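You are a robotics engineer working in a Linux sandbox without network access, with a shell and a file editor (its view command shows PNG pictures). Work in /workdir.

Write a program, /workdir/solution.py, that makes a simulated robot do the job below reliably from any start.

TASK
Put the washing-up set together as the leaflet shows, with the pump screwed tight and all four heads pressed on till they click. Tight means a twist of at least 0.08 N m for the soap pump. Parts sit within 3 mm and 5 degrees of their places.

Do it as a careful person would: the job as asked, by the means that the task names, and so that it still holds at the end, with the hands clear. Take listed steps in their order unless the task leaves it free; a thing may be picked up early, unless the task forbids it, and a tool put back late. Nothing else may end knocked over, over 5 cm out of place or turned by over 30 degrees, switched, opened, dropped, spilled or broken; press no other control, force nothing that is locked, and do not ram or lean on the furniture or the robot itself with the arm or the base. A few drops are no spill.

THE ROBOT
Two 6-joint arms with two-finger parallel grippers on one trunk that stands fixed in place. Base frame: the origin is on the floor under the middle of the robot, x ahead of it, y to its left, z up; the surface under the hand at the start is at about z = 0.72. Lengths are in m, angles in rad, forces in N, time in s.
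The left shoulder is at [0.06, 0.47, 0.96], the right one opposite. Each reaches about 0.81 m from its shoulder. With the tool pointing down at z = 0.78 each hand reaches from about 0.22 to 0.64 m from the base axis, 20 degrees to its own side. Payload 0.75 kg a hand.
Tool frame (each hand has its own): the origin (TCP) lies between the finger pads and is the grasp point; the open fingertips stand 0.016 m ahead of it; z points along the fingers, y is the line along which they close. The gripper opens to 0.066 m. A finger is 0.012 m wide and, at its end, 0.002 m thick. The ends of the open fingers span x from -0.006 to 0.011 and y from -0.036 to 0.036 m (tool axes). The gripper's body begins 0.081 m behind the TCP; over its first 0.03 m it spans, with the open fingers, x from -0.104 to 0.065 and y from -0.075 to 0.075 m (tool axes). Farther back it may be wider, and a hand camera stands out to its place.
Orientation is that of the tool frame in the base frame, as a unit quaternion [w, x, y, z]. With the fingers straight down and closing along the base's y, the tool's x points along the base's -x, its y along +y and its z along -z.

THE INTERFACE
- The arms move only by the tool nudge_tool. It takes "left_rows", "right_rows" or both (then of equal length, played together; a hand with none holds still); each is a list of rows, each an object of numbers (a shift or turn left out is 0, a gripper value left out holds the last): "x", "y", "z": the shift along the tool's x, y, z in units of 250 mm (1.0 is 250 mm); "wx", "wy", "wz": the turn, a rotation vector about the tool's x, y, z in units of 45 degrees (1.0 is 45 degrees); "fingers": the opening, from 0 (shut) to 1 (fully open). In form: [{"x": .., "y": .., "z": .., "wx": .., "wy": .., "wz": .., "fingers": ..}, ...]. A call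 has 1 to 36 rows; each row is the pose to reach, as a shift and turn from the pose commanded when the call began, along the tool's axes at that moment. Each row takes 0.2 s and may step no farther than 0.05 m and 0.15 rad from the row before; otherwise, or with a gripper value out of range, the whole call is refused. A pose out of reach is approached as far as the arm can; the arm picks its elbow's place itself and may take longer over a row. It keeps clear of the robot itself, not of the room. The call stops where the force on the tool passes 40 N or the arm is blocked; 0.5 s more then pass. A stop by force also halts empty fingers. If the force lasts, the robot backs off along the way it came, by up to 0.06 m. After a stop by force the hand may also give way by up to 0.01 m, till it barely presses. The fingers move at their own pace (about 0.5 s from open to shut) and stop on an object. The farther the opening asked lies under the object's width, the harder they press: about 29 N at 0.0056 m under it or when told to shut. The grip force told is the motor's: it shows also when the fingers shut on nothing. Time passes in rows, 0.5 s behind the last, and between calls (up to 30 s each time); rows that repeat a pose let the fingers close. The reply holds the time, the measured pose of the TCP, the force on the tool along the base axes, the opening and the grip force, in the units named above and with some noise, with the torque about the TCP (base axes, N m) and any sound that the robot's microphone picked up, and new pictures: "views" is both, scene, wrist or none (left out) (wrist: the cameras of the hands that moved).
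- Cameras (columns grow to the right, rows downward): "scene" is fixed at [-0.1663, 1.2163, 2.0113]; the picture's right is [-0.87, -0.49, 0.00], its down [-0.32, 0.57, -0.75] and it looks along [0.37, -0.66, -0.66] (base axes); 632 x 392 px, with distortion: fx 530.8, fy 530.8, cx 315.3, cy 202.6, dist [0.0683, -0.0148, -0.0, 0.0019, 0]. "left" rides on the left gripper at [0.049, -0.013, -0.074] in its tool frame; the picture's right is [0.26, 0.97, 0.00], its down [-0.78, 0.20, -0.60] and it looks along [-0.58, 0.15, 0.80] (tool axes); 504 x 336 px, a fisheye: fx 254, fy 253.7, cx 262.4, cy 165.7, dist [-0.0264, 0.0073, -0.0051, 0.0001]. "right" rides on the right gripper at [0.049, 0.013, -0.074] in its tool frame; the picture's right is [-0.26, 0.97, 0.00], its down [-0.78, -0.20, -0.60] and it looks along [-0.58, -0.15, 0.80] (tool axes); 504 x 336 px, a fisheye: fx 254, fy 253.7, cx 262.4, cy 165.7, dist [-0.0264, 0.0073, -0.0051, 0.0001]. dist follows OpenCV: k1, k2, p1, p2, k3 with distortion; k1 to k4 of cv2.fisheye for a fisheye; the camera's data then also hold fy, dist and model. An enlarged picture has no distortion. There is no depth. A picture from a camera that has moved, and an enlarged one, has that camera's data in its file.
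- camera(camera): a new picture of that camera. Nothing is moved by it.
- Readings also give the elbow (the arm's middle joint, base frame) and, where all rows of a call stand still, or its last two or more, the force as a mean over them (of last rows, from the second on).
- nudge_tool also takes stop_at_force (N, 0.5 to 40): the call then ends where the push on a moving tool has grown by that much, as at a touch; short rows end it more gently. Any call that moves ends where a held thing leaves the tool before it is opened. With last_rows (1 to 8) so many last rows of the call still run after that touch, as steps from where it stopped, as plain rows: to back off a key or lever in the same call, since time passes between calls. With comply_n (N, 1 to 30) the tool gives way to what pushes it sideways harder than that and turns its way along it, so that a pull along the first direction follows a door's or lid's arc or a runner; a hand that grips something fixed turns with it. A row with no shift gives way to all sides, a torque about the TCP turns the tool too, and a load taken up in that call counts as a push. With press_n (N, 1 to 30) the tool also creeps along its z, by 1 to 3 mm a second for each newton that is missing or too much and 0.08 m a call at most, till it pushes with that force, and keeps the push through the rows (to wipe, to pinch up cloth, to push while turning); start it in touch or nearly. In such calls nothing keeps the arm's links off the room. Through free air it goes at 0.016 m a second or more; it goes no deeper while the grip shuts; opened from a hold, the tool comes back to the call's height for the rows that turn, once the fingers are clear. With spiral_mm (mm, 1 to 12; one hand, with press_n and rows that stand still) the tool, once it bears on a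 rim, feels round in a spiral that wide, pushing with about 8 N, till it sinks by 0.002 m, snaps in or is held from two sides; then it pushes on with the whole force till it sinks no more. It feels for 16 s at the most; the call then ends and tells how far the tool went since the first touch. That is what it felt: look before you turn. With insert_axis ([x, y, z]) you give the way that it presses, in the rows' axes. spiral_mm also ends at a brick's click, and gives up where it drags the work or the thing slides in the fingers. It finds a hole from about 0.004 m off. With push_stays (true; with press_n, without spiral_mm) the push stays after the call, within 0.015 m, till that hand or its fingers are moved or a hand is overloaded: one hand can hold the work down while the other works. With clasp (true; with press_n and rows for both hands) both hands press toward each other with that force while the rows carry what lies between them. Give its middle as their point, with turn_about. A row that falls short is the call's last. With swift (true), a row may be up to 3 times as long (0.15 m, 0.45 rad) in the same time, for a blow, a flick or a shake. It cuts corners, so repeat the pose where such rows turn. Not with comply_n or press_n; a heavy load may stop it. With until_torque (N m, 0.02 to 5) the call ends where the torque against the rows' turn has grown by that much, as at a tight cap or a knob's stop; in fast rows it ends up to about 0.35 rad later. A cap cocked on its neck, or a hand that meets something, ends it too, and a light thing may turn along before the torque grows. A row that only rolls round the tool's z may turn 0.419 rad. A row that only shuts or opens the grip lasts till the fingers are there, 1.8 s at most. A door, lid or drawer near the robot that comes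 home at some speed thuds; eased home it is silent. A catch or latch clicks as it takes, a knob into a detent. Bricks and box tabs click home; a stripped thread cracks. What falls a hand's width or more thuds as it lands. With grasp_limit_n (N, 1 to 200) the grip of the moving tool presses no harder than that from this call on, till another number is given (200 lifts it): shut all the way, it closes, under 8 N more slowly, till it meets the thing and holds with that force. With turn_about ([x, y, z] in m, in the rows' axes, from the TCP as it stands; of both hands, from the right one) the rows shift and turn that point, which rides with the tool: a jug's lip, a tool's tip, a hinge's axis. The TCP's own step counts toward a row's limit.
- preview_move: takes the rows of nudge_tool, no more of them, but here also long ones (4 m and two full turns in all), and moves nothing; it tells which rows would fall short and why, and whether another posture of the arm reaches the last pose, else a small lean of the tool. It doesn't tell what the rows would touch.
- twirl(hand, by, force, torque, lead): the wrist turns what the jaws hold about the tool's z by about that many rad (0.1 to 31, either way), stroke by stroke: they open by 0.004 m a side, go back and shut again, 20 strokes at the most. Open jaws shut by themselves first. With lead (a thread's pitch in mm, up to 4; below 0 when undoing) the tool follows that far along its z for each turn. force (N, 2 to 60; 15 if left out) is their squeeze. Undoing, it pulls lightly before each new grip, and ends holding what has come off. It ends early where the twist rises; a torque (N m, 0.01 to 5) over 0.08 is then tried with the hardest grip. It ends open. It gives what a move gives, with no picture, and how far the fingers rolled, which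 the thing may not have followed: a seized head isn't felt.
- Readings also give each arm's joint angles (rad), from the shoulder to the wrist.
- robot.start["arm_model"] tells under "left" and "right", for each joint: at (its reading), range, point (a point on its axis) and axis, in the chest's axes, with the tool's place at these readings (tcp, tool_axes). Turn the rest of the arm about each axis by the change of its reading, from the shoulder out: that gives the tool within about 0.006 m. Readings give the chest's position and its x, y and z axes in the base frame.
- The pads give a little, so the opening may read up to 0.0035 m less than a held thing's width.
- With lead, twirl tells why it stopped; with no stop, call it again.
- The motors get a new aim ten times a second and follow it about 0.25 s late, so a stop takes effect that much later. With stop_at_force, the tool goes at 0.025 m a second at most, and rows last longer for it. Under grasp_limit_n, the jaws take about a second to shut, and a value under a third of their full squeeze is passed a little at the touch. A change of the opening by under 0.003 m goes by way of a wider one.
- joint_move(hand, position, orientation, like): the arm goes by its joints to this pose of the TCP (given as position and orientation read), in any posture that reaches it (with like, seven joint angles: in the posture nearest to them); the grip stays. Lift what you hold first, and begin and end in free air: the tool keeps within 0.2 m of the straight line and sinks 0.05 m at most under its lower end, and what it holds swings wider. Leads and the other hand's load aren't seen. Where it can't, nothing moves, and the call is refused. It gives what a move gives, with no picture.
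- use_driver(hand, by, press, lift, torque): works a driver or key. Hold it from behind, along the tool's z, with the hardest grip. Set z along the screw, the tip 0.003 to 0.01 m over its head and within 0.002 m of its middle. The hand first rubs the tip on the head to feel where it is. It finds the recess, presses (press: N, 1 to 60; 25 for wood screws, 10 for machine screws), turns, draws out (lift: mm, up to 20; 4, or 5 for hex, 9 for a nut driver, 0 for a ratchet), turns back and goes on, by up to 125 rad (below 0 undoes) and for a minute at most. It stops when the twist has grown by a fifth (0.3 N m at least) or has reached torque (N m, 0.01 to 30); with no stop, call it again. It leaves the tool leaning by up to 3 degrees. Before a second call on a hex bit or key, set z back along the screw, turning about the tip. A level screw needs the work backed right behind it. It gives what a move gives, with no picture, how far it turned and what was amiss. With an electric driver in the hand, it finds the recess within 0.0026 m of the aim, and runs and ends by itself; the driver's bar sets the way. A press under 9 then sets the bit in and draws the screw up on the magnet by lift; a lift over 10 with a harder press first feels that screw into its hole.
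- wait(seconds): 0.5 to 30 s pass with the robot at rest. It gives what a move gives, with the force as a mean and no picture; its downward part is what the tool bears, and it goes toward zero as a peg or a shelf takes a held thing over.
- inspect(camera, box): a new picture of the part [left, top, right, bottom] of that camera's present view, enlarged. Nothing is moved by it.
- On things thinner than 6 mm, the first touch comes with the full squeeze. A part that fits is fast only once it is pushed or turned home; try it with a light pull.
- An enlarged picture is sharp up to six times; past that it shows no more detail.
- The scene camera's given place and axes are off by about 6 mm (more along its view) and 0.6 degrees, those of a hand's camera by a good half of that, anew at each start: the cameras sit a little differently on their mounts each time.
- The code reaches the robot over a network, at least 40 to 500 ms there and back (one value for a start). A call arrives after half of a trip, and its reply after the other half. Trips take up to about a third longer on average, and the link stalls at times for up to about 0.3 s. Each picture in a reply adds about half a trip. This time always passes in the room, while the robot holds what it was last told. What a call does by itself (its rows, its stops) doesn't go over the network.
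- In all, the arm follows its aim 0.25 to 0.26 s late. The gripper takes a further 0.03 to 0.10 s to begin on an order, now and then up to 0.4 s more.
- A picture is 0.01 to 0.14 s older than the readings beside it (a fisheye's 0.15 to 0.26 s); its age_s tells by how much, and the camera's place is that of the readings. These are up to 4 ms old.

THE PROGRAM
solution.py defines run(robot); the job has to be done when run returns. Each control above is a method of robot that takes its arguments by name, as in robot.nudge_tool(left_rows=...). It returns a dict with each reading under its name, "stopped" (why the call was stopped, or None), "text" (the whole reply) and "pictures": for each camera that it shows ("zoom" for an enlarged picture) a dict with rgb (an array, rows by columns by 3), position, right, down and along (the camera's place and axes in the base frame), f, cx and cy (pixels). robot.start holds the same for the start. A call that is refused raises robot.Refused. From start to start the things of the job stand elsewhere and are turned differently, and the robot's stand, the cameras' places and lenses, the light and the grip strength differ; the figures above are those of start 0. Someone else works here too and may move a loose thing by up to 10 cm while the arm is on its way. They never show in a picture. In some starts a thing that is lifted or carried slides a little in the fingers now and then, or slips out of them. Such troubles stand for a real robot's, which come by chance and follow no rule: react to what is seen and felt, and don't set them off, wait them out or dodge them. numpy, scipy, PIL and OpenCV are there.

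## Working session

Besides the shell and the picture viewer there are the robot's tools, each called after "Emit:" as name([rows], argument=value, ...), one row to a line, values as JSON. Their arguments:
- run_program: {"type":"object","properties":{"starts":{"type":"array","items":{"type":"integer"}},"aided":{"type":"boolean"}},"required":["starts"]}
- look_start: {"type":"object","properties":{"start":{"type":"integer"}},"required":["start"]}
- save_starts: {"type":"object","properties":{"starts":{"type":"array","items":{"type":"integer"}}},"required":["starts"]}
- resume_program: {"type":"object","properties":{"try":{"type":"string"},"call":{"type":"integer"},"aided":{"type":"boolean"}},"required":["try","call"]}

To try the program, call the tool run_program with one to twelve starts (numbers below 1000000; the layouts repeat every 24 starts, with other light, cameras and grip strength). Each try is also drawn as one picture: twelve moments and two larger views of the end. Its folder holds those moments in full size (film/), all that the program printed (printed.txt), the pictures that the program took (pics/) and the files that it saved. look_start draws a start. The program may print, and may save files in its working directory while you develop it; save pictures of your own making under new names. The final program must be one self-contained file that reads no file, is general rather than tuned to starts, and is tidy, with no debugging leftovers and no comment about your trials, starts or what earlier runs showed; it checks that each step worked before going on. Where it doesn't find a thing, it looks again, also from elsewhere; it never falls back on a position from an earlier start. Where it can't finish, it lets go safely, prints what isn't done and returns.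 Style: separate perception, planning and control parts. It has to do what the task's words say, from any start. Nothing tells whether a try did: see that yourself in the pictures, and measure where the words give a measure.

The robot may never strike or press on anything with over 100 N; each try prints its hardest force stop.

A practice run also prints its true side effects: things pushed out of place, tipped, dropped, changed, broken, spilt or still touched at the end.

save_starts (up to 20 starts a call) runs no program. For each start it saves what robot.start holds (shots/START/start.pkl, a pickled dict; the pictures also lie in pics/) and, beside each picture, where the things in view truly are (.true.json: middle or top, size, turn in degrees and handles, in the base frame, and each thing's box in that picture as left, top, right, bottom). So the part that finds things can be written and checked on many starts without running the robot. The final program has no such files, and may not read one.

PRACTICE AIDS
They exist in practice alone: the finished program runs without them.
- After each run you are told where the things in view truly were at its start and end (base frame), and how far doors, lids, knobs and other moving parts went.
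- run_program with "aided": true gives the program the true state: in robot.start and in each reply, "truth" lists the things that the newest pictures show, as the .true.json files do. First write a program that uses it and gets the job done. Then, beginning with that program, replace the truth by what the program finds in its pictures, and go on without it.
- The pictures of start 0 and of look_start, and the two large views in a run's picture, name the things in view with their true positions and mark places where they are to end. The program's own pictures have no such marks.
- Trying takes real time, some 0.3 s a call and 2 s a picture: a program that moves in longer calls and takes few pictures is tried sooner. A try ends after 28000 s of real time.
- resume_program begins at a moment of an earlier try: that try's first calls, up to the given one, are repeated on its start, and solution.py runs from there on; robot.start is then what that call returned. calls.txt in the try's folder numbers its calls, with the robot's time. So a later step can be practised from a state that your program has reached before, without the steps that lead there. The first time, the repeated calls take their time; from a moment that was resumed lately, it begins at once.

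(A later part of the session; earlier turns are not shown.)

```bash
cd /workdir && ls && wc -l src/*.py && diff -r src tmp/src_v1 | head -300
```

```text
build.sh
dev
n.sh
pics
rep.py
runs
shots
show.py
solution.py
src
start0
tmp
   130 src/a_geometry.py
   128 src/b_shape.py
   248 src/c_parts.py
    84 src/d_arm.py
    96 src/e_belief.py
   288 src/f_vision.py
   255 src/g_world.py
   210 src/h_finding.py
   256 src/i_routes.py
   309 src/j_grasps.py
   205 src/k_motion.py
   178 src/l_scout.py
   187 src/m_hands.py
   191 src/n_fitting.py
   261 src/o_job.py
  3026 total
diff -r src/d_arm.py tmp/src_v1/d_arm.py
5d4
< FINGERTIP = np.array([3.0, 0, 16]) * MM
diff -r src/h_finding.py tmp/src_v1/h_finding.py
21c21
<     SURE, LIKELY, POSSIBLE, FAINT = 0.55, 0.42, 0.28, 0.16
---
>     SURE, LIKELY, POSSIBLE = 0.55, 0.42, 0.28
42c42
<         if part.look_alikes and best[1] > self.FAINT:
---
>         if part.look_alikes and best[1] > self.POSSIBLE / 2:
diff -r src/j_grasps.py tmp/src_v1/j_grasps.py
198,238d197
< @dataclass
< class Drag:
<     """A planned stroke of the shut fingertips that draws a part over the table."""
<     cost: float
<     side: str
<     touch: np.ndarray       # the tool's pose when it bears on the part
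<     way: np.ndarray
< 
< 
< def drag_ways(world, relief, part):
<     """The level ways that are open to a part, and how awkward the place at the end of each is."""
<     ways = 0.07 * rot_z(np.arange(0, 360, 15) * DEG)[:, 0]
<     points = apply(world.pose(part), part.spots[0]) + 4 * MM * UP
<     swept = points + ways[:, None, None] * np.linspace(0, 1, 8)[:, None, None]
<     buried = (relief.heights(swept) > swept[..., 2]).sum(axis=2)
<     scraping, ends = buried.max(axis=1) - buried[:, 0], swept[:, -1]
<     distances = np.min([norm((ends.mean(axis=1) - arm.shoulder)[:, :2], axis=1) for arm in ARMS.values()], axis=0)
<     room = relief.room(ends * [1, 1, 0] + UP * points[:, 2].min(), beside_only=True).min(axis=1).clip(0)
<     costs = 15 * np.abs(distances - 0.42) - 40 * room + 0.3 * scraping
<     good = (scraping < 12) & world.on_table(ends.mean(axis=1), 0.05)
<     return ways[good], costs[good]
< 
< 
< def plan_drag(world, part):
<     """How best to draw a part by its top to where it can be gripped."""
<     relief, whole, at = Relief(world, [part]), Relief(world), world.pose(part)
<     ways, way_costs = drag_ways(world, relief, part)
<     points, drags = apply(at, part.spots[0]), []
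<     tops = points[(part.spots[1] @ at[2, :3] > 0.7) & (whole.heights(points) < points[:, 2] + 3 * MM)]
<     off_middle = norm((tops - world.middle(part))[:, :2], axis=1)
<     for k, side, pitch in itertools.product(np.argsort(off_middle)[:60:3], ARMS, np.arange(10, 80, 15) * DEG):
<         facing = rot_z(heading_from(side, tops[k])) @ rot_y(np.pi - pitch)
<         touch, bulk = pose(facing, tops[k]) @ shift(*-FINGERTIP), Bulk(side, 0)
<         if len(ways) and bulk.room(whole, shift(z=10 * MM) @ touch) > 0:
<             tools = pose(place=ways[:, None] * np.linspace(0, 1, 5)[:, None] + 10 * MM * UP) @ touch
<             costs = (way_costs + 60 * off_middle[k] + 0.3 * posture_cost(side, world.joints_for(side, tools)).max(axis=1)
<                      + np.where(bulk.room(relief, tools).min(axis=1) > 4 * MM, 0, np.inf))
<             drags.append(Drag(costs.min(), side, touch, ways[costs.argmin()]))
<     return cheapest(drags)
< 
< 
diff -r src/k_motion.py tmp/src_v1/k_motion.py
135,138d134
<     def wanted(self, side):
<         """The pose that a tool was last sent to."""
<         return self.world.tool_at(side, self.servos[side].wanted)
< 
141,142c137,140
<         excused = apart_from * (self.miss(side, self.wanted(side), point) @ apart_from)
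<         self.servos[side].learn(self.world.joints_for(side, shift(*excused) @ self.world.tool(side)), share)
---
>         world, servo = self.world, self.servos[side]
>         tool = world.tool(side)
>         miss = apply(world.tool_at(side, servo.wanted), point) - apply(tool, point)
>         servo.learn(world.joints_for(side, shift(*apart_from * (miss @ apart_from)) @ tool), share)
146c144
<         start = self.wanted(side)
---
>         start = self.world.tool_at(side, self.servos[side].wanted)
diff -r src/l_scout.py tmp/src_v1/l_scout.py
106c106,107
<             for at in self._candidates(part, finders, self._views_about(part, near), near):
---
>             at, score = self._find(part, finders, self._views_about(part, near), near, 0.2)
>             if score > Finder.POSSIBLE:
110d110
<                 world.known.discard(part)
115,125d114
< 
<     def _candidates(self, part, finders, views, near):
<         """Poses that are worth a closer look, the likely ones first."""
<         doubtful = []
<         for finder in finders:
<             at, score = finder(self.world, views).find(part, near, 0.2)
<             if score > Finder.LIKELY:
<                 yield at
<             elif score > Finder.FAINT:
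<                 doubtful.append((at, score))
<         yield from (at for at, _ in sorted(doubtful, key=lambda found: -found[1]))
diff -r src/m_hands.py tmp/src_v1/m_hands.py
145,163d144
<     def drag(self, part, drag):
<         """Bear on a part with the shut fingertips and draw it along, bearing on it anew after each stretch."""
<         world, motion, side = self.world, self.motion, drag.side
<         hold = inverse(world.pose(part)) @ drag.touch
<         motion.park(OTHER[side])
<         motion.travel({side: shift(z=40 * MM) @ drag.touch}, FULL_OPENING)
<         self._confirm(side, part)
<         motion.grip(side, 0)
<         track = Track(side, world.pose(part) @ hold, UP, FINGERTIP)
<         if motion.advance(track, 15 * MM, 12 * MM):
<             motion.centre(track, 12 * MM, 2 * MM, 3)
<             world.put(part, shift(*drag.way / 2) @ world.pose(part), spread(4, 4))
<             for stretch in [shift(*drag.way / 4)] * 4:
<                 motion.advance(track, -25 * MM, 3 * MM)
<                 motion.line(side, stretch @ motion.wanted(side), 5 * MM)
<                 track.home = stretch @ track.home
<         motion.relax(side)
<         motion.rise(side, 50 * MM)
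< 
diff -r src/o_job.py tmp/src_v1/o_job.py
11c11
<     CENTRED = 1.4 * MM, 3 * DEG         # a part just put in a roomy seat is set right if it is farther off its place
---
>     CENTRED = 1.7 * MM, 3 * DEG         # a part just put in a roomy seat is set right if it is farther off its place
147,148c147
<                 self.dislodge(part)
<                 raise Trouble(f"the {part.name} could not be gripped where it lay")
---
>                 raise Trouble(f"the {part.name} cannot be gripped where it lies")
155,159d153
< 
<     def dislodge(self, part):
<         drag = plan_drag(self.world, part)
<         if drag.side:
<             self.hands.drag(part, drag)
```

```bash
cd /workdir && cat src/o_job.py
```

```text
# ======================================================================================
# Control: the job
# ======================================================================================

class Job:
    """Works through the leaflet."""

    DETOUR = 2.0
    CENTRED = 1.4 * MM, 3 * DEG         # a part just put in a roomy seat is set right if it is farther off its place
    NEAR = 2.4 * MM, 4 * DEG            # the same for any other part
    ASTRAY = 9 * MM, 25 * DEG           # a part that is farther off is not in its seat at all

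    def __init__(self, robot):
        self.world = World(robot.start)
        self.eyes, self.motion = Eyes(robot, self.world), Motion(robot, self.world)
        self.scout = Scout(self.world, self.eyes, self.motion)
        self.hands = Hands(self.world, self.eyes, self.motion)
        self.fitter = Fitter(self.world, self.eyes, self.motion, self.scout, self.hands)
        self.screwer = Screwer(self.world, self.eyes, self.motion, self.hands)
        self.to_do, self.tries_in_hand = list(LEAFLET), 0

    def work(self):
        for part in self.attempt(self.scout.take_stock, tries=3):
            with suppress(Trouble):
                self.attempt(self.scout.locate, part, tries=1)
        for part in LOOSE:
            with suppress(Trouble):
                self.attempt(self.secure, part, tries=2)
        self.attempt(self.bring_stand_near)
        for seat in LEAFLET:
            self.complete(seat)
            self.to_do.remove(seat)
            if seat.part is BLOCKS["pink"] or not self.to_do:
                self.review()

    def complete(self, seat):
        self.attempt(self.fit, seat, tries=8, then=self.check_stand)
        if seat.joint == "screw":
            self.attempt(self.tighten, seat, then=self.check_stand)
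        if seat.part in (PUMP, PUMP_HEAD):
            self.inspect(SEATS[DISPENSER], self.CENTRED)
        elif seat.joint == "loose":
            self.attempt(self.set_right, seat, self.CENTRED if seat.roomy else self.NEAR, then=self.check_stand)

    def review(self):
        for seat in LEAFLET:
            if seat.roomy and seat not in self.to_do:
                self.inspect(seat, self.NEAR)

    def inspect(self, seat, limit):
        """See to a part that later steps may have nudged."""
        self.attempt(self.scout.check, seat)
        self.attempt(self.set_right, seat, limit, then=self.check_stand)

    def attempt(self, action, *arguments, tries=5, then=None):
        """Do something; after each trouble get clear, do what is to be done then, and begin again."""
        for count in range(tries):
            try:
                if count and then:
                    then()
                return action(*arguments)
            except Trouble as trouble:
                print(f"Trouble: {trouble}.")
                self.recover()
                if count == tries - 1:
                    raise

    def recover(self):
        """Get the hands into free air, with whatever they still hold."""
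        world, hands = self.world, self.hands
        for side in sorted(hands.grasps, key=lambda s: s in world.held):
            part = world.held.get(side)
            with suppress(Trouble):
                if part and not hands.is_empty(side):
                    points = apply(world.pose(part), part.spots[0])
                    sunk = (Relief(world).layers[Relief.cells(points)][:, 4] - points[:, 2]).max()
                    self.motion.relax(side)
                    self.motion.rise(side, max(sunk + 20 * MM, 0))
                else:
                    if part:
                        world.forget(part)
                    hands.let_go(side)

    def finish(self):
        """Put down what is still in a hand, and take the hands away."""
        for part in list(self.world.held.values()):
            with suppress(Trouble):
                self.attempt(self.clear_away, part, [self.world.pose(STAND)], tries=1)
        for side in [*ARMS, *ARMS]:
            with suppress(Trouble):
                self.motion.park(side)
        if self.to_do:
            print("Not done: " + ", ".join(f"{seat.part.name} on {seat.on.name}" for seat in self.to_do) + ".")
        else:
            print("The washing-up set is put together.")

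    def secure(self, part):
        """Put a part that might roll off the table in a safe place."""
        world = self.world
        if part in world.known and (world.holder_of(part) or world.is_perched(part)):
            self.clear_away(part, stand_way(world, plan_stand(world)))

    def check_stand(self):
        """See that the stand is still there, and in reach."""
        self.motion.park(*sorted(ARMS, key=lambda side: side in self.world.held))
        if self.world.held:
            self.scout.locate(STAND)
        else:
            self.bring_stand_near()

    def bring_stand_near(self):
        """Slide the stand to where both arms can work on it."""
        world = self.world
        self.scout.locate(STAND)
        for _ in range(3):
            goal = plan_stand(world)
            if norm(goal - world.pose(STAND)[:2, 3]) < 12 * MM:
                return
            strays = [part for part in LOOSE if part not in world.riders(STAND)]
            for part in in_stands_way(world, goal, strays, 28 * MM):
                self.attempt(self.clear_away, part, stand_way(world, goal))
            step = GraspPlanner(world, STAND, world.pose(STAND), 0, exact=False).drawing(stand_way(world, goal)[-1])
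            if not step.side:
                return
            self.hands.slide_stand(step, goal)
            self.scout.locate(STAND)

    def clear_away(self, part, keep_clear):
        if not self.world.holder_of(part):
            self.scout.locate(part)
        self.move_aside(part, *self.plan_aside(part, keep_clear))

    def plan_aside(self, part, keep_clear, for_sides=tuple(ARMS), tried=()):
        places, costs = free_places(self.world, part, keep_clear, for_sides, tried)
        for grasps in (grasps_of, makeshift_grasps_of):
            planner = GraspPlanner(self.world, part, places, 30 * MM, False, grasps, costs)
            step = planner.picking(may_pass=False)
            if step.side:
                break
        return planner, step

    def move_aside(self, part, planner, step):
        if not self.world.holder_of(part):
            if not step.side:
                self.dislodge(part)
                raise Trouble(f"the {part.name} could not be gripped where it lay")
            self.hands.pick(part, step, planner.LIFT)
        side = self.world.holder_of(part)
        step = planner.placing(side, self.hands.grasp_of(side))
        if not step.side:
            raise Trouble(f"there is no place to put the {part.name}")
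        self.fitter.set_down(step.side, step.at)

    def dislodge(self, part):
        drag = plan_drag(self.world, part)
        if drag.side:
            self.hands.drag(part, drag)

    def fetch(self, seat):
        """Take the part up; one that lies awkwardly is first put in a better spot."""
        world, part, spots = self.world, seat.part, []
        for detours in range(5):
            self.scout.locate(part)
            spots.append(world.middle(part))
            planner = GraspPlanner(world, part, world.seated_pose(seat), seat.hover)
            able = [side for side in ARMS if cheapest(planner.placings[side]).side]
            if not able:
                raise Trouble(f"no hand reaches the place of the {part.name}")
            step = planner.picking()
            if step.cost > self.DETOUR + 1.5 + 3 * detours:
                planner, aside = self.plan_aside(part, [world.pose(STAND)], able if detours else ARMS, spots[1:])
                if aside.cost + self.DETOUR <= step.cost:
                    self.move_aside(part, planner, aside)
                    continue
            return self.hands.pick(part, step, GraspPlanner.LIFT)
        raise Trouble(f"there is no good grip for the {part.name}")

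    def fit(self, seat):
        """Get a part into its seat, from wherever it is by now; one that will not go in is taken up anew."""
        world = self.world
        if not world.in_seat(seat):
            if world.holder_of(seat.part) and self.tries_in_hand >= 3:
                self.clear_away(seat.part, [world.pose(STAND)])
            if not world.holder_of(seat.part):
                self.tries_in_hand = 0
                self.fetch(seat)
            self.tries_in_hand += 1
            step = self.make_ready(seat)
            self.fitter.insert(step.side, seat, step.at)
        self.verify(seat)

    def make_ready(self, seat):
        """Plan how the held part goes in, and pass it to the other hand if that is better."""
        world, hands, side = self.world, self.hands, self.world.holder_of(seat.part)
        planner = GraspPlanner(world, seat.part, world.seated_pose(seat), seat.hover)
        step = Step()
        if self.eyes.look(side, seat.part)[0]:
            step = planner.placing(side, hands.grasp_of(side))
            passing = planner.passing(side, hands.grasp_of(side), step.cost)
            if passing.side:
                hands.hand_over(side, passing)
                step = planner.placing(passing.side, hands.grasp_of(passing.side))
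        if not step.side:
            self.clear_away(seat.part, [world.pose(STAND)])
            raise Trouble(f"the {seat.part.name} could not be fitted as it was held")
        return step

    def verify(self, seat):
        """Make sure that a part is in its seat, from where the cameras are or else from new viewpoints."""
        world, focus = self.world, self.scout.joint_of(seat)
        seen = sum(self.eyes.look(side, seat.on, seat.part, focus=focus)[1] for side in ARMS)
        if seen < 2:
            seen = self.scout.check(seat)
        astray = np.any(np.subtract(world.misfit(seat), (seat.proud * MM, 0)) > self.ASTRAY)
        if (astray or not seen) and seat.joint != "click":
            world.belief.attach(seat.part.name, None)
            raise Trouble(f"the {seat.part.name} is not in its place")

    def tighten(self, seat):
        if not self.world.in_seat(seat):
            self.fit(seat)
        step = self.screwer.plan()
        if not step.side:
            raise Trouble("the pump cannot be reached from above")
        self.screwer.screw(seat, step)
        self.scout.watch(step.side, seat)
        if self.world.misfit(seat)[0] > 4 * MM:
            raise Trouble("the pump is tight before it is all the way down")

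    def set_right(self, seat, limit):
        """Take hold of a part that a second look too finds askew in its seat, and centre it."""
        world = self.world

        def sits_right():
            return np.all(np.less(world.misfit(seat), limit))

        if not world.in_seat(seat):
            self.fit(seat)
        for _ in range(5):
            if sits_right() or self.scout.check(seat) and sits_right():
                return
            step = GraspPlanner(world, seat.part, world.pose(seat.part), 0).picking(0, may_pass=False)
            if not step.side:
                break
            self.hands.pick(seat.part, step, 0)
            self.fitter.adjust(step.side, seat)
            self.verify(seat)
        distance, angle = world.misfit(seat)
        print(f"The {seat.part.name} sits {distance / MM:.1f} mm and {angle / DEG:.1f} degrees from its place.")


def run(robot):
    job = Job(robot)
    try:
        job.work()
    except (Trouble, robot.Refused) as trouble:
        print(f"Giving up: {trouble}.")
    finally:
        job.finish()
```

```bash
cd /workdir && cat src/j_grasps.py
```

```text
@dataclass
class Grasp:
    hold: np.ndarray        # the tool's pose in the part's frame
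    width: float
    back: float             # how far the tool has to back off to be clear of the part
    cost: float
    firm: bool
    sink: float = 0.0
    spare: float = 14 * MM  # by how much the fingers open wider than the part

    @property
    def opening(self):
        return min(self.width + self.spare, FULL_OPENING)

    @property
    def parting(self):
        return min(self.width + 8 * MM, FULL_OPENING)

    def at(self, hold):
        return replace(self, hold=hold)


@lru_cache(None)
def grasps_of(part):
    grasps = []
    for pinch in part.pinches:
        between = pose(rot_z(pinch.turn * DEG), np.array([pinch.x, pinch.y, pinch.height]) * MM)
        for angle, roll in itertools.product(range(pinch.angles[0], pinch.angles[1] + 1, 10), (0, np.pi)):
            hold = between @ pose(rot_y(np.pi + angle * DEG) @ rot_z(roll)) @ shift(*-PINCH_POINT)
            points = apply(inverse(hold), part.spots[0])
            near = (np.abs(points[:, 0]) < 20 * MM) & (np.abs(points[:, 1]) < 40 * MM)
            grasps.append(Grasp(hold, pinch.width * MM, 38 * MM - points[near, 2].min(), pinch.cost, pinch.firm,
                                pinch.sink * MM))
    return grasps


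@lru_cache(None)
def makeshift_grasps_of(part):
    """Shallow and slanting pinches, for getting a part out of an awkward or far spot."""
    grasps = []
    for grasp, slant in itertools.product(grasps_of(part), (0, -12, 12, -28, 28)):
        hold = grasp.hold @ shift(*PINCH_POINT) @ pose(rot_x(slant * DEG)) @ shift(*-PINCH_POINT - 2 * MM * UP)
        x, y, z = apply(inverse(hold), part.spots[0]).T
        passed = np.abs(y[(np.abs(x - PINCH_POINT[0]) < 6 * MM) & (np.abs(y) < 45 * MM) & (z < 16 * MM)])
        spare = max(2 * passed.max(initial=0) - grasp.width, 0) + 8 * MM
        if grasp.width + spare < FULL_OPENING + 8 * MM:
            grasps.append(replace(grasp, hold=hold, cost=grasp.cost + 1 + abs(slant) / 15, firm=False, spare=spare))
    return grasps


def posture_cost(side, joints):
    """Stretched elbows, straight wrists and joints near their ends work badly."""
    ease, q = ARMS[side].ease(joints), np.moveaxis(joints, -1, 0)
    shortfalls = (1.1 - q[2]) / 0.55, (0.6 - q[4]) / 0.4, (0.25 - ease) / 0.3
    cost = sum(np.maximum(s, 0) ** 2 for s in shortfalls) + 0.05 * q[3] ** 2 + 0.03 * q[5] ** 2
    return np.where(ease > 0.04, cost, np.inf)


@lru_cache(None)
def hand_cloud(side, millimetres):
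    shapes = ARMS[side].hand_shapes(np.eye(4), millimetres * MM)
    return [apply(at, shape.scatter(500)[0]) for shape, at in shapes]


def room_between_hands(giver, given, taken):
    """The room to spare with both hands on the part, coming and going along their own axes."""
    relative = inverse(given.hold) @ taken.hold
    spare = min(norm(apply(relative, PINCH_POINT) - PINCH_POINT) - 15 * MM, (0.12 - relative[2, 2]) * 40 * MM, 4 * MM)
    if spare > 0:
        shut, opened = (hand_cloud(giver, round(opening / MM)) for opening in (given.width, given.opening))
        tree = cKDTree(np.vstack(shut + opened))
        for opening, back in ((taken.width, 0), (taken.opening, 0), (taken.opening, 15 * MM)):
            for points, room in zip(hand_cloud(OTHER[giver], round(opening / MM)), (7 * MM, 7 * MM, 30 * MM)):
                gaps = tree.query(apply(relative @ shift(z=-back), points), distance_upper_bound=room + spare)[0]
                spare = min(spare, gaps.min() - room)
                if spare <= 0:
                    return spare
    return spare


MEETING_POSES = pose(Rotation.random(900, random_state=0).as_matrix(),
                     np.tile([(0.38, 0, 1.02), (0.36, 0.1, 1.02), (0.36, -0.1, 1.02)], (300, 1)))


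@dataclass
class Step:
    """A planned move of one hand, with the cost of it and of all that follows."""
    cost: float = np.inf
    side: str = None
    grasp: Grasp = None
    at: np.ndarray = None   # the part's pose


def cheapest(steps):
    return min([Step(), *steps], key=lambda step: step.cost)


class GraspPlanner:
    """Finds how to bring a part to one of its goal poses: in one hand, or passed to the other."""

    PASSING, REVERSING = 1.3, 2.0
    LIFT = 40 * MM

    def __init__(self, world, part, goals, rise, exact=True, grasps=grasps_of, goal_costs=(0,)):
        self.world, self.part, self.rise, self.exact, self.grasps = world, part, rise, exact, grasps(part)
        self.relief = (SpoutRelief if PUMP_HEAD in world.riders(part) else Relief)(world, [part])
        self.goals = (np.reshape(goals, (-1, 1, 4, 4)) @ part.symmetries).reshape(-1, 4, 4)
        self.goal_costs = np.repeat(goal_costs, len(part.symmetries))

    def _best(self, side, grasp, poses, rise, opening, tilt_cost=0.8, extra=0.0):
        """The best of a part's poses for having it in this grasp there, coming from above or going up."""
        tools, extra, bulk = poses @ grasp.hold, np.broadcast_to(extra, len(poses)), Bulk(side, opening)
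        possible = (tools[:, 2, 2] < 0.05) & (bulk.bottom(tools) > TABLE + 1 * MM)
        cost = np.where(possible, extra + posture_cost(side, ARMS[side].solve(tools)), np.inf)
        some = np.argsort(cost)[:min(14, np.isfinite(cost).sum())]
        if not len(some):
            return Step()
        tools = tools[some]
        ways = np.stack([tools, tools @ shift(z=-grasp.back / 2), tools @ shift(z=-grasp.back), shift(z=rise) @ tools])
        room = bulk.room(self.relief, ways[:3]).min(axis=0)
        sight = np.linspace(ARMS[side].mount[:3, 3], PINCH_POINT, 8)[:5]
        blind = self.relief.room(spread_points(tools, sight)).min(axis=1) < 3 * MM
        cost = (extra[some] + np.array([1, 0.01, 0.2, 0.3]) @ posture_cost(side, self.world.joints_for(side, ways))
                + np.where(room > 1 * MM, 2.5 * np.exp(-room / (3.5 * MM)), np.inf)
                + tilt_cost * (1 + tools[:, 2, 2]) + 0.6 * blind)
        return Step(cost.min(), side, grasp, poses[some[cost.argmin()]])

    def placing(self, side, grasp):
        if self.exact and not grasp.firm:
            return Step()
        tilt_cost = 2.5 if self.exact else 0.8
        return self._best(side, grasp, self.goals, self.rise, grasp.parting, tilt_cost, self.goal_costs)

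    @cached_property
    def placings(self):
        return {side: [self.placing(side, grasp) for grasp in self.grasps] for side in ARMS}

    def passing(self, giver, given, worst=np.inf):
        """How and where the other hand best takes the part over."""
        taker, best = OTHER[giver], Step(worst)
        symmetries = self.part.symmetries if self.part.fold else self.part.symmetries[::3]
        tools = MEETING_POSES
        own = 0.5 * posture_cost(giver, ARMS[giver].solve(tools))
        tools, own = tools[own < 0.4], own[own < 0.4]
        placings = [step for step in self.placings[taker] if step.side]
        for placing in sorted(placings, key=lambda step: step.cost + step.grasp.cost):
            onward = self.PASSING + placing.cost + placing.grasp.cost
            if not onward + 0.2 < best.cost:
                break
            for symmetry in symmetries:
                taken = placing.grasp.at(symmetry @ placing.grasp.hold)
                spare = room_between_hands(giver, given, taken)
                if spare > 0:
                    tightness = 1 - spare / (4 * MM)
                    best = cheapest([best, self._meeting(giver, given, taken, tools, own + onward + tightness)])
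        return best if best.side else Step()

    def _meeting(self, giver, given, taken, tools, cost):
        taker, poses = OTHER[giver], tools @ inverse(given.hold)
        others = poses @ taken.hold
        stations = (taker, others, 0), (taker, others, taken.back + 0.03), (giver, tools, given.back + 0.03)
        cost = cost + 0.3 * (1 + given.hold[:3, 2] @ taken.hold[:3, 2]) + sum(
            0.25 * posture_cost(side, ARMS[side].solve(at @ shift(z=-back))) for side, at, back in stations)
        for k in np.argsort(cost)[:8]:
            at_ease = all(Bulk(side, FULL_OPENING).room(self.relief, at) > 25 * MM
                          and ARMS[side].ease(self.world.joints_for(side, at)) > 0.1
                          for side, at in ((giver, tools[k]), (taker, others[k])))
            if at_ease and room_between_arms(self.world, giver, tools[k], others[k], -11) > 0:
                return Step(cost[k], taker, taken, poses[k])
        return Step()

    def drawing(self, goal):
        """How best to take hold of the part for drawing it over the table to the goal."""
        picks = (self._best(side, grasp, self.goals, 0, grasp.opening) for side in ARMS for grasp in self.grasps)
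        ends = ((pick, self._best(pick.side, pick.grasp, goal[None], 0, pick.grasp.opening))
                for pick in picks if pick.side)
        return cheapest(replace(pick, cost=pick.cost + end.cost) for pick, end in ends)

    def picking(self, lift=LIFT, may_pass=True):
        """How best to take the part from where it lies; of a reversible part either end may be taken for the top."""
        poses, extra = self.world.pose(self.part) @ self.part.symmetries, 0.0
        if self.part.reversible:
            poses = np.concatenate([poses, self.part.turned_over(poses, 180)])
            extra = self.REVERSING * (poses[:, 2, 2] < -0.5)
        picks = [(self._best(side, grasp, poses, lift, grasp.opening, extra=extra), placing)
                 for side in ARMS for grasp, placing in zip(self.grasps, self.placings[side])]
        picks = sorted(((pick.cost + pick.grasp.cost, pick, placing) for pick, placing in picks if pick.cost < np.inf),
                       key=lambda item: item[0])
        best = cheapest(Step(cost + placing.cost, pick.side, pick.grasp, pick.at) for cost, pick, placing in picks)
        for cost, pick, _ in picks[:24] if may_pass else ():
            passing = self.passing(pick.side, pick.grasp, best.cost - cost)
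            best = cheapest([best, Step(cost + passing.cost, pick.side, pick.grasp, pick.at)])
        return best


@dataclass
class Drag:
    """A planned stroke of the shut fingertips that draws a part over the table."""
    cost: float
    side: str
    touch: np.ndarray       # the tool's pose when it bears on the part
    way: np.ndarray


def drag_ways(world, relief, part):
    """The level ways that are open to a part, and how awkward the place at the end of each is."""
    ways = 0.07 * rot_z(np.arange(0, 360, 15) * DEG)[:, 0]
    points = apply(world.pose(part), part.spots[0]) + 4 * MM * UP
    swept = points + ways[:, None, None] * np.linspace(0, 1, 8)[:, None, None]
    buried = (relief.heights(swept) > swept[..., 2]).sum(axis=2)
    scraping, ends = buried.max(axis=1) - buried[:, 0], swept[:, -1]
    distances = np.min([norm((ends.mean(axis=1) - arm.shoulder)[:, :2], axis=1) for arm in ARMS.values()], axis=0)
    room = relief.room(ends * [1, 1, 0] + UP * points[:, 2].min(), beside_only=True).min(axis=1).clip(0)
    costs = 15 * np.abs(distances - 0.42) - 40 * room + 0.3 * scraping
    good = (scraping < 12) & world.on_table(ends.mean(axis=1), 0.05)
    return ways[good], costs[good]


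def plan_drag(world, part):
    """How best to draw a part by its top to where it can be gripped."""
    relief, whole, at = Relief(world, [part]), Relief(world), world.pose(part)
    ways, way_costs = drag_ways(world, relief, part)
    points, drags = apply(at, part.spots[0]), []
    tops = points[(part.spots[1] @ at[2, :3] > 0.7) & (whole.heights(points) < points[:, 2] + 3 * MM)]
    off_middle = norm((tops - world.middle(part))[:, :2], axis=1)
    for k, side, pitch in itertools.product(np.argsort(off_middle)[:60:3], ARMS, np.arange(10, 80, 15) * DEG):
        facing = rot_z(heading_from(side, tops[k])) @ rot_y(np.pi - pitch)
        touch, bulk = pose(facing, tops[k]) @ shift(*-FINGERTIP), Bulk(side, 0)
        if len(ways) and bulk.room(whole, shift(z=10 * MM) @ touch) > 0:
            tools = pose(place=ways[:, None] * np.linspace(0, 1, 5)[:, None] + 10 * MM * UP) @ touch
            costs = (way_costs + 60 * off_middle[k] + 0.3 * posture_cost(side, world.joints_for(side, tools)).max(axis=1)
                     + np.where(bulk.room(relief, tools).min(axis=1) > 4 * MM, 0, np.inf))
            drags.append(Drag(costs.min(), side, touch, ways[costs.argmin()]))
    return cheapest(drags)


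def stand_way(world, goal):
    """The stand's poses on a straight slide to a place."""
    at = world.pose(STAND)
    return [shift(*share * (goal - at[:2, 3])) @ at for share in np.linspace(0, 1, 8)]


def in_stands_way(world, goal, things, margin):
    way = stand_way(world, goal)
    found = []
    for part in things:
        if part in world.known:
            points = apply(world.pose(part), part.shape.edge_points[::5])
            distances = [STAND.distance_beside(at, points).min() for at in way]
            if min(distances) < min(margin, distances[0] - 1 * MM) or distances[0] == 0 and part in LOOSE:
                found.append(part)
    return found


def stand_cost(world, place):
    """How awkward the work would be with the stand at a place."""
    at = pose(world.pose(STAND)[:3, :3], (*place, TABLE))
    seats = np.array([(-39, -27, 0), (28, -27, 0), (47.5, -27, 0), (-65, 45, 0), (65, 45, 0)]) * MM
    left, right = (norm((apply(at, seats) - arm.shoulder)[:, :2], axis=1) for arm in ARMS.values())
    either = np.minimum(left, right)
    reaches = np.array([left[:2].max(), right[:2].max(), left[3:].max(), right[3:].max(), either[:3].max()])
    return np.sum((np.maximum(reaches - (0.535, 0.6, 0.63, 0.59, 0.555), 0) / (0.03, 0.03, 0.03, 0.03, 0.015)) ** 2)


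def plan_stand(world):
    """Where to slide the stand so that both arms reach all its seats."""
    here = world.pose(STAND)[:2, 3]
    near_edge = here[0] - apply(world.pose(STAND), STAND.shape.corners)[:, 0].min()
    places = np.mgrid[BASE_FRONT + near_edge + 0.04:0.5:0.015, -0.12:0.12:0.015].reshape(2, -1).T
    costs = np.array([stand_cost(world, place) + 1.3 + 3 * norm(place - here) for place in places])
    best = stand_cost(world, here), here
    for k in np.argsort(costs):
        if costs[k] < best[0] and not in_stands_way(world, places[k], (BEECH, WALNUT), 12 * MM):
            cost = costs[k] + 0.7 * len(in_stands_way(world, places[k], LOOSE, 28 * MM))
            best = min(best, (cost, places[k]), key=lambda item: item[0])
    return best[1]


def free_places(world, part, keep_clear, for_sides, tried):
    """Resting poses on open spots for these arms, away from the stand's given poses, and how awkward each is.

    The more spots have been tried in vain, the more it matters to turn the part the right way up.
    """
    relief, middle = Relief(world, [part]), part.shape.middle
    grid = pose(place=np.mgrid[0.295:0.62:0.025, -0.55:0.56:0.025, 0:1].reshape(3, -1).T)
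    places, costs = [], []
    for rest in part.rests + part.topples:
        quarter_turns = np.ceil(abs(rest[0] - part.rests[0][0]) / 90)
        awkward = 1.0 if rest in part.topples else quarter_turns * (1.5 + 3 * len(tried))
        yaws = np.arange(0, 360 / (1 if rest[0] % 180 else part.fold or 12), 30) * DEG
        poses = (grid[:, None] @ [part.resting(rest, yaw, UP) for yaw in yaws]).reshape(-1, 4, 4)
        points = spread_points(poses, middle + 1.2 * (part.spots[0][::7] - middle))
        floor = world.floor(points)
        poses[:, 2, 3] += floor[:, 0] - TABLE
        room = relief.room(points * [1, 1, 0] + UP * (TABLE + BOARD_THICKNESS + 10 * MM), beside_only=True).min(axis=1)
        good = (room >= 12 * MM) & (np.ptp(floor, axis=1) == 0) & world.on_table(points, 0.03).all(axis=1)
        for at in keep_clear:
            good &= STAND.distance_beside(at, points).min(axis=1) > 0.05
        distances = {side: norm((points.mean(axis=1) - arm.shoulder)[:, :2], axis=1) for side, arm in ARMS.items()}
        for giver, taker in itertools.product(ARMS, for_sides):
            cost = ((distances[taker] - 0.44) / 0.13) ** 4 + 0.3 * np.abs(poses[:, 1, 3])
            cost += 25 * (Relief.RADII[-1] - room)
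            cost += sum(2 * (norm(poses[:, :3, 3] - spot, axis=1) < 0.12) for spot in tried)
            some = [k for k in np.argsort(cost) if good[k] and distances[giver][k] < 0.69][:max(3 * len(yaws), 10)]
            places.append(poses[some])
            costs.append(cost[some] + awkward)
    return np.concatenate(places), np.concatenate(costs)
```

```bash
cd /workdir && cat src/m_hands.py; cat dev/x11.py; cat dev/i1.py
```

```text
class Hands:
    """Takes hold of parts, passes them from hand to hand and lets go of them."""

    FULL_SQUEEZE = 200

    def __init__(self, world, eyes, motion):
        self.world, self.eyes, self.motion = world, eyes, motion
        self.grasps = {}

    def grasp_of(self, side):
        """The grasp as it is now."""
        return self.grasps[side].at(inverse(self.world.pose(self.world.held[side])) @ self.world.tool(side))

    def reach(self, side, part, grasp, run_up=0.0):
        """Bring the open fingers round a part, and make sure that it is still there."""
        world, motion = self.world, self.motion

        def track():
            home = world.pose(part) @ grasp.hold
            return Track(side, home, -home[:3, 2], PINCH_POINT)

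        motion.travel({side: track().at(grasp.back + run_up)}, grasp.opening)
        self._confirm(side, part)
        self.grasps[side] = grasp
        if not (motion.advance(track(), grasp.back - 14 * MM, 30 * MM) and self._enter(track(), grasp.back - 16 * MM)):
            raise Trouble(f"the fingers met something on their way to the {part.name}")
        world.belief.loosen(part.name, 0.1 * world.jump(part))
        self._confirm(side, part)
        motion.centre(track(), 0, 2.2 * MM, 3)
        if grasp.sink:
            motion.line(side, track().at(-grasp.sink), 3 * MM)

    def _enter(self, track, start):
        self.motion.centre(track, start, 2 * MM)
        return self.motion.advance(track, 0, 13 * MM) or self.motion.height(track) < 3 * MM

    def _confirm(self, side, part):
        if not self._as_expected(side, part):
            raise Trouble(f"the {part.name} is not where it was")

    def _as_expected(self, side, part):
        return self.eyes.is_hidden(side, part) or self.eyes.look(side, part)[0]

    def close(self, side, part):
        """Shut the fingers; that centres the part between them and turns it square to them."""
        world, grasp = self.world, self.grasps[side]
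        self.motion.grip(side, 0)
        if not self.grips(side):
            raise Trouble(f"the fingers did not get hold of the {part.name}")
        at = inverse(world.tool(side)) @ world.pose(part)
        between = at @ grasp.hold @ shift(*PINCH_POINT)
        squared = pose(rot_between(between[:3, 1], (0, 1, 0)), between[:3, 3] * [1, 0, 1]) @ shift(*-between[:3, 3])
        world.put(part, squared @ at, spread(0.3, 0.3), ARMS[side].tool)
        world.held[side] = part
        world.belief.loosen(part.name, 0.1 * world.jump(part))

    def check_hold(self, side):
        """See how the part sits in the fingers, as it may have slid."""
        world, part = self.world, self.world.held[side]
        world.belief.loosen(part.name, 0.02 * world.jump(part))
        if not self._as_expected(side, part):
            raise Trouble(f"the {part.name} is not seen in the hand")
        if not self.grips(side):
            self.grasps[side] = replace(self.grasps[side], width=world.openings[side], firm=False)
            raise Trouble(f"the fingers have slid off their place on the {part.name}")

    def is_empty(self, side):
        return not 0.9 * MM < self.world.openings[side] or self.motion.reply[f"{side}_grasp_force"] < 3

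    def grips(self, side):
        """Whether the fingers stand as far apart as their part is wide."""
        grasp, opening = self.grasps[side], self.world.openings[side]
        widest = max(grasp.width + 5 * MM, grasp.opening - 9 * MM)
        return not self.is_empty(side) and grasp.width - 8 * MM < opening < widest

    def reach_as_planned(self, part, step):
        self.motion.park(OTHER[step.side])
        self.reach(step.side, part, step.grasp.at(inverse(self.world.pose(part)) @ step.at @ step.grasp.hold))

    def pick(self, part, step, lift):
        world, side = self.world, step.side
        racked = part in DIVIDERS and world.pose(part)[2, 2] > 0.9 and part not in world.riders(HOLDER)
        if part.reversible:
            world.relabel(part, step.at)
        self.reach_as_planned(part, step)
        self.close(side, part)
        if racked:
            self._unrack(side, part)
            self.motion.rise(side, lift)
        elif lift:
            self._lift(side, part, lift)
        self.check_hold(side)

    def _lift(self, side, part, height):
        """A part that slides as it is lifted would be lost on the way, and is put back."""
        world, motion = self.world, self.motion
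        at, hold = world.pose(part), self.grasp_of(side).hold
        motion.rise(side, height)
        seen = self._as_expected(side, part)
        if seen and self.grips(side) and norm(apply(self.grasp_of(side).hold - hold, PINCH_POINT)) < 6 * MM:
            return
        if not self.is_empty(side):
            way_back = apply(at, part.shape.middle) - world.middle(part)
            motion.advance(Track(side, shift(*way_back) @ world.tool(side), UP, PINCH_POINT), -10 * MM, 4 * MM)
        self.let_go(side)
        raise Trouble(f"the {part.name} slid in the fingers")

    def _unrack(self, side, part):
        """A divider that leans in its rails jams there and would take the board along: straighten it first."""
        world, motion = self.world, self.motion
        at, hold, board = world.pose(part), self.grasp_of(side).hold, world.pose(BEECH)
        for lean in (1.5, 0, 3):
            upright = pose(rot_between(at[:3, 2], UP + lean * DEG * board[:3, 0]) @ at[:3, :3], at[:3, 3])
            for height in (1, 6, 13, 22):
                motion.line(side, shift(z=height * MM) @ upright @ hold, 3 * MM)
                motion.learn(side)
            seen = self.eyes.look(side, BEECH, focus=circle_about(at[:3, 3], 0.07))[0]
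            if seen and apply(world.pose(BEECH) @ inverse(board), at[:3, 3])[2] - at[2, 3] < 9 * MM:
                return
            world.put(BEECH, board, spread((5, 5, 0.5), (0.2, 0.2, 2)))
        motion.line(side, at @ hold, 3 * MM)
        self.let_go(side)
        raise Trouble(f"the {part.name} sticks in its rails")

    def slide_stand(self, step, goal):
        """The stand is too heavy to lift, so it is drawn over the table by its middle socket."""
        world, motion, side = self.world, self.motion, step.side
        motion.park(OTHER[side])
        self.reach(side, STAND, step.grasp)
        motion.grip(side, 0)
        aim = shift(z=2 * MM) @ world.tool(side)
        for _ in range(8):
            way = goal - world.pose(STAND)[:2, 3]
            if norm(way) < 10 * MM or not self.grips(side):
                break
            before, aim = world.tool(side), shift(*unit(way) * min(norm(way), 0.06)) @ aim
            motion.line(side, aim, 6 * MM)
            gone = -motion.miss(side, before, PINCH_POINT)
            world.put(STAND, shift(*gone[:2]) @ world.pose(STAND), spread((4, 4, 0.3), (0.2, 0.2, 5)))
            self._confirm(side, STAND)
        self.let_go(side)

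    def drag(self, part, drag):
        """Bear on a part with the shut fingertips and draw it along, bearing on it anew after each stretch."""
        world, motion, side = self.world, self.motion, drag.side
        hold = inverse(world.pose(part)) @ drag.touch
        motion.park(OTHER[side])
        motion.travel({side: shift(z=40 * MM) @ drag.touch}, FULL_OPENING)
        self._confirm(side, part)
        motion.grip(side, 0)
        track = Track(side, world.pose(part) @ hold, UP, FINGERTIP)
        if motion.advance(track, 15 * MM, 12 * MM):
            motion.centre(track, 12 * MM, 2 * MM, 3)
            world.put(part, shift(*drag.way / 2) @ world.pose(part), spread(4, 4))
            for stretch in [shift(*drag.way / 4)] * 4:
                motion.advance(track, -25 * MM, 3 * MM)
                motion.line(side, stretch @ motion.wanted(side), 5 * MM)
                track.home = stretch @ track.home
        motion.relax(side)
        motion.rise(side, 50 * MM)

    def hand_over(self, giver, step):
        world, part = self.world, self.world.held[giver]
        self.motion.park(step.side)
        self.motion.travel({giver: step.at @ self.grasp_of(giver).hold})
        self.check_hold(giver)
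        self.reach(step.side, part, step.grasp, 30 * MM)
        self.close(step.side, part)
        del world.held[giver]
        self.let_go(giver, run_out=30 * MM)
        self.motion.park(giver)
        self.check_hold(step.side)

    def let_go(self, side, run_out=0.0):
        """Open the fingers a little and draw them off the part."""
        world, motion, grasp = self.world, self.motion, self.grasps[side]
        if side in world.held:
            part = world.held.pop(side)
            if world.belief.nodes[part.name].parent == ARMS[side].tool:
                world.belief.attach(part.name, None)
                world.belief.loosen(part.name, spread(1.5, 2))
        motion.relax(side)
        motion.grip(side, grasp.parting, grasp_limit_n=self.FULL_SQUEEZE)
        del self.grasps[side]
        motion.line(side, world.tool(side) @ shift(z=-grasp.back - run_out), 10 * MM)
# continue from a saved state (chosen by the hands' places) and fit one part
CASES = [('040_start89', 326, 'divider 1'), ('040_start95', 391, 'divider 1'), ('040_start87', 237, 'holder'), ('036_start48', 251, 'divider 2'), ('036_start50', 292, 'divider 2'), ('036_start40', 904, 'pink block'), ('036_start34', 1056, 'teal head')]
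def main(robot):
    def off(case):
        e = [e for e in pickle.load(open(f'/workdir/runs/{case[0]}/log.pkl', 'rb')) if e[0] == 'call' and e[1] <= case[1] and 'time_s' in e[4]][-1]
        return abs(e[4]['time_s'] - robot.start['time_s'])
    run, n, name = min(CASES, key=off); print(run, n, name)
    job = restore(robot, run, n); seat = next(s for s in LEAFLET if s.part.name == name)
    job.attempt(job.fit, seat, tries=6, then=job.check_stand)
# why can't it be gripped: RUN n part
import sys; sys.path.insert(0,'/workdir/dev')
from off import *
np.set_printoptions(precision=2,suppress=True)
def state_after(R,n):
    S=[e for e in R.L if e[0]=='state']; e=next(e for e in S if e[2]['n']>=n)
    return state(R,e[1],[x[2]['n'] for x in S if x[1]==e[1]].index(e[2]['n']))
if __name__=='__main__':
  ims=[]
  for arg in sys.argv[1:]:
    r,n,name=arg.split(':'); R=Run(r); w=state_after(R,int(n)); part=PART[name]
    places,costs=free_places(w,part,[w.pose(STAND)],ARMS,()); print(arg,w.middle(part),'places',len(places))
    p=GraspPlanner(w,part,places,.03,False,makeshift_grasps_of,costs)
    for side in ARMS:
        rows=[]
        for g in p.grasps:
            T=w.pose(part)@part.symmetries@g.hold
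            for t in T:
                q=w.joints_for(side,t); pc=posture_cost(side,q)
                if np.isfinite(pc) and t[2,2]<.05: rows.append((Bulk(side,g.opening).room(p.relief,t[None])[0]/MM,float(pc),angle_between(t[:3,2],-UP)/DEG,g.width/MM,p.placing(side,g).cost if len(rows)<400 else -1))
        print(side,len(rows)); print(np.array(sorted(rows,reverse=True)[:3]))
    h=Relief(w).layers[...,0]; c=Relief.cells(w.middle(part)); im=np.clip((h[c[0]-90:c[0]+90,c[1]-90:c[1]+90]-TABLE)/.08,0,1)[::-1,::-1]**.5*255
    ims.append(cv2.resize(im.astype('uint8'),None,fx=1.5,fy=1.5))
  cv2.imwrite('/workdir/tmp/a.png',np.hstack(ims))
```

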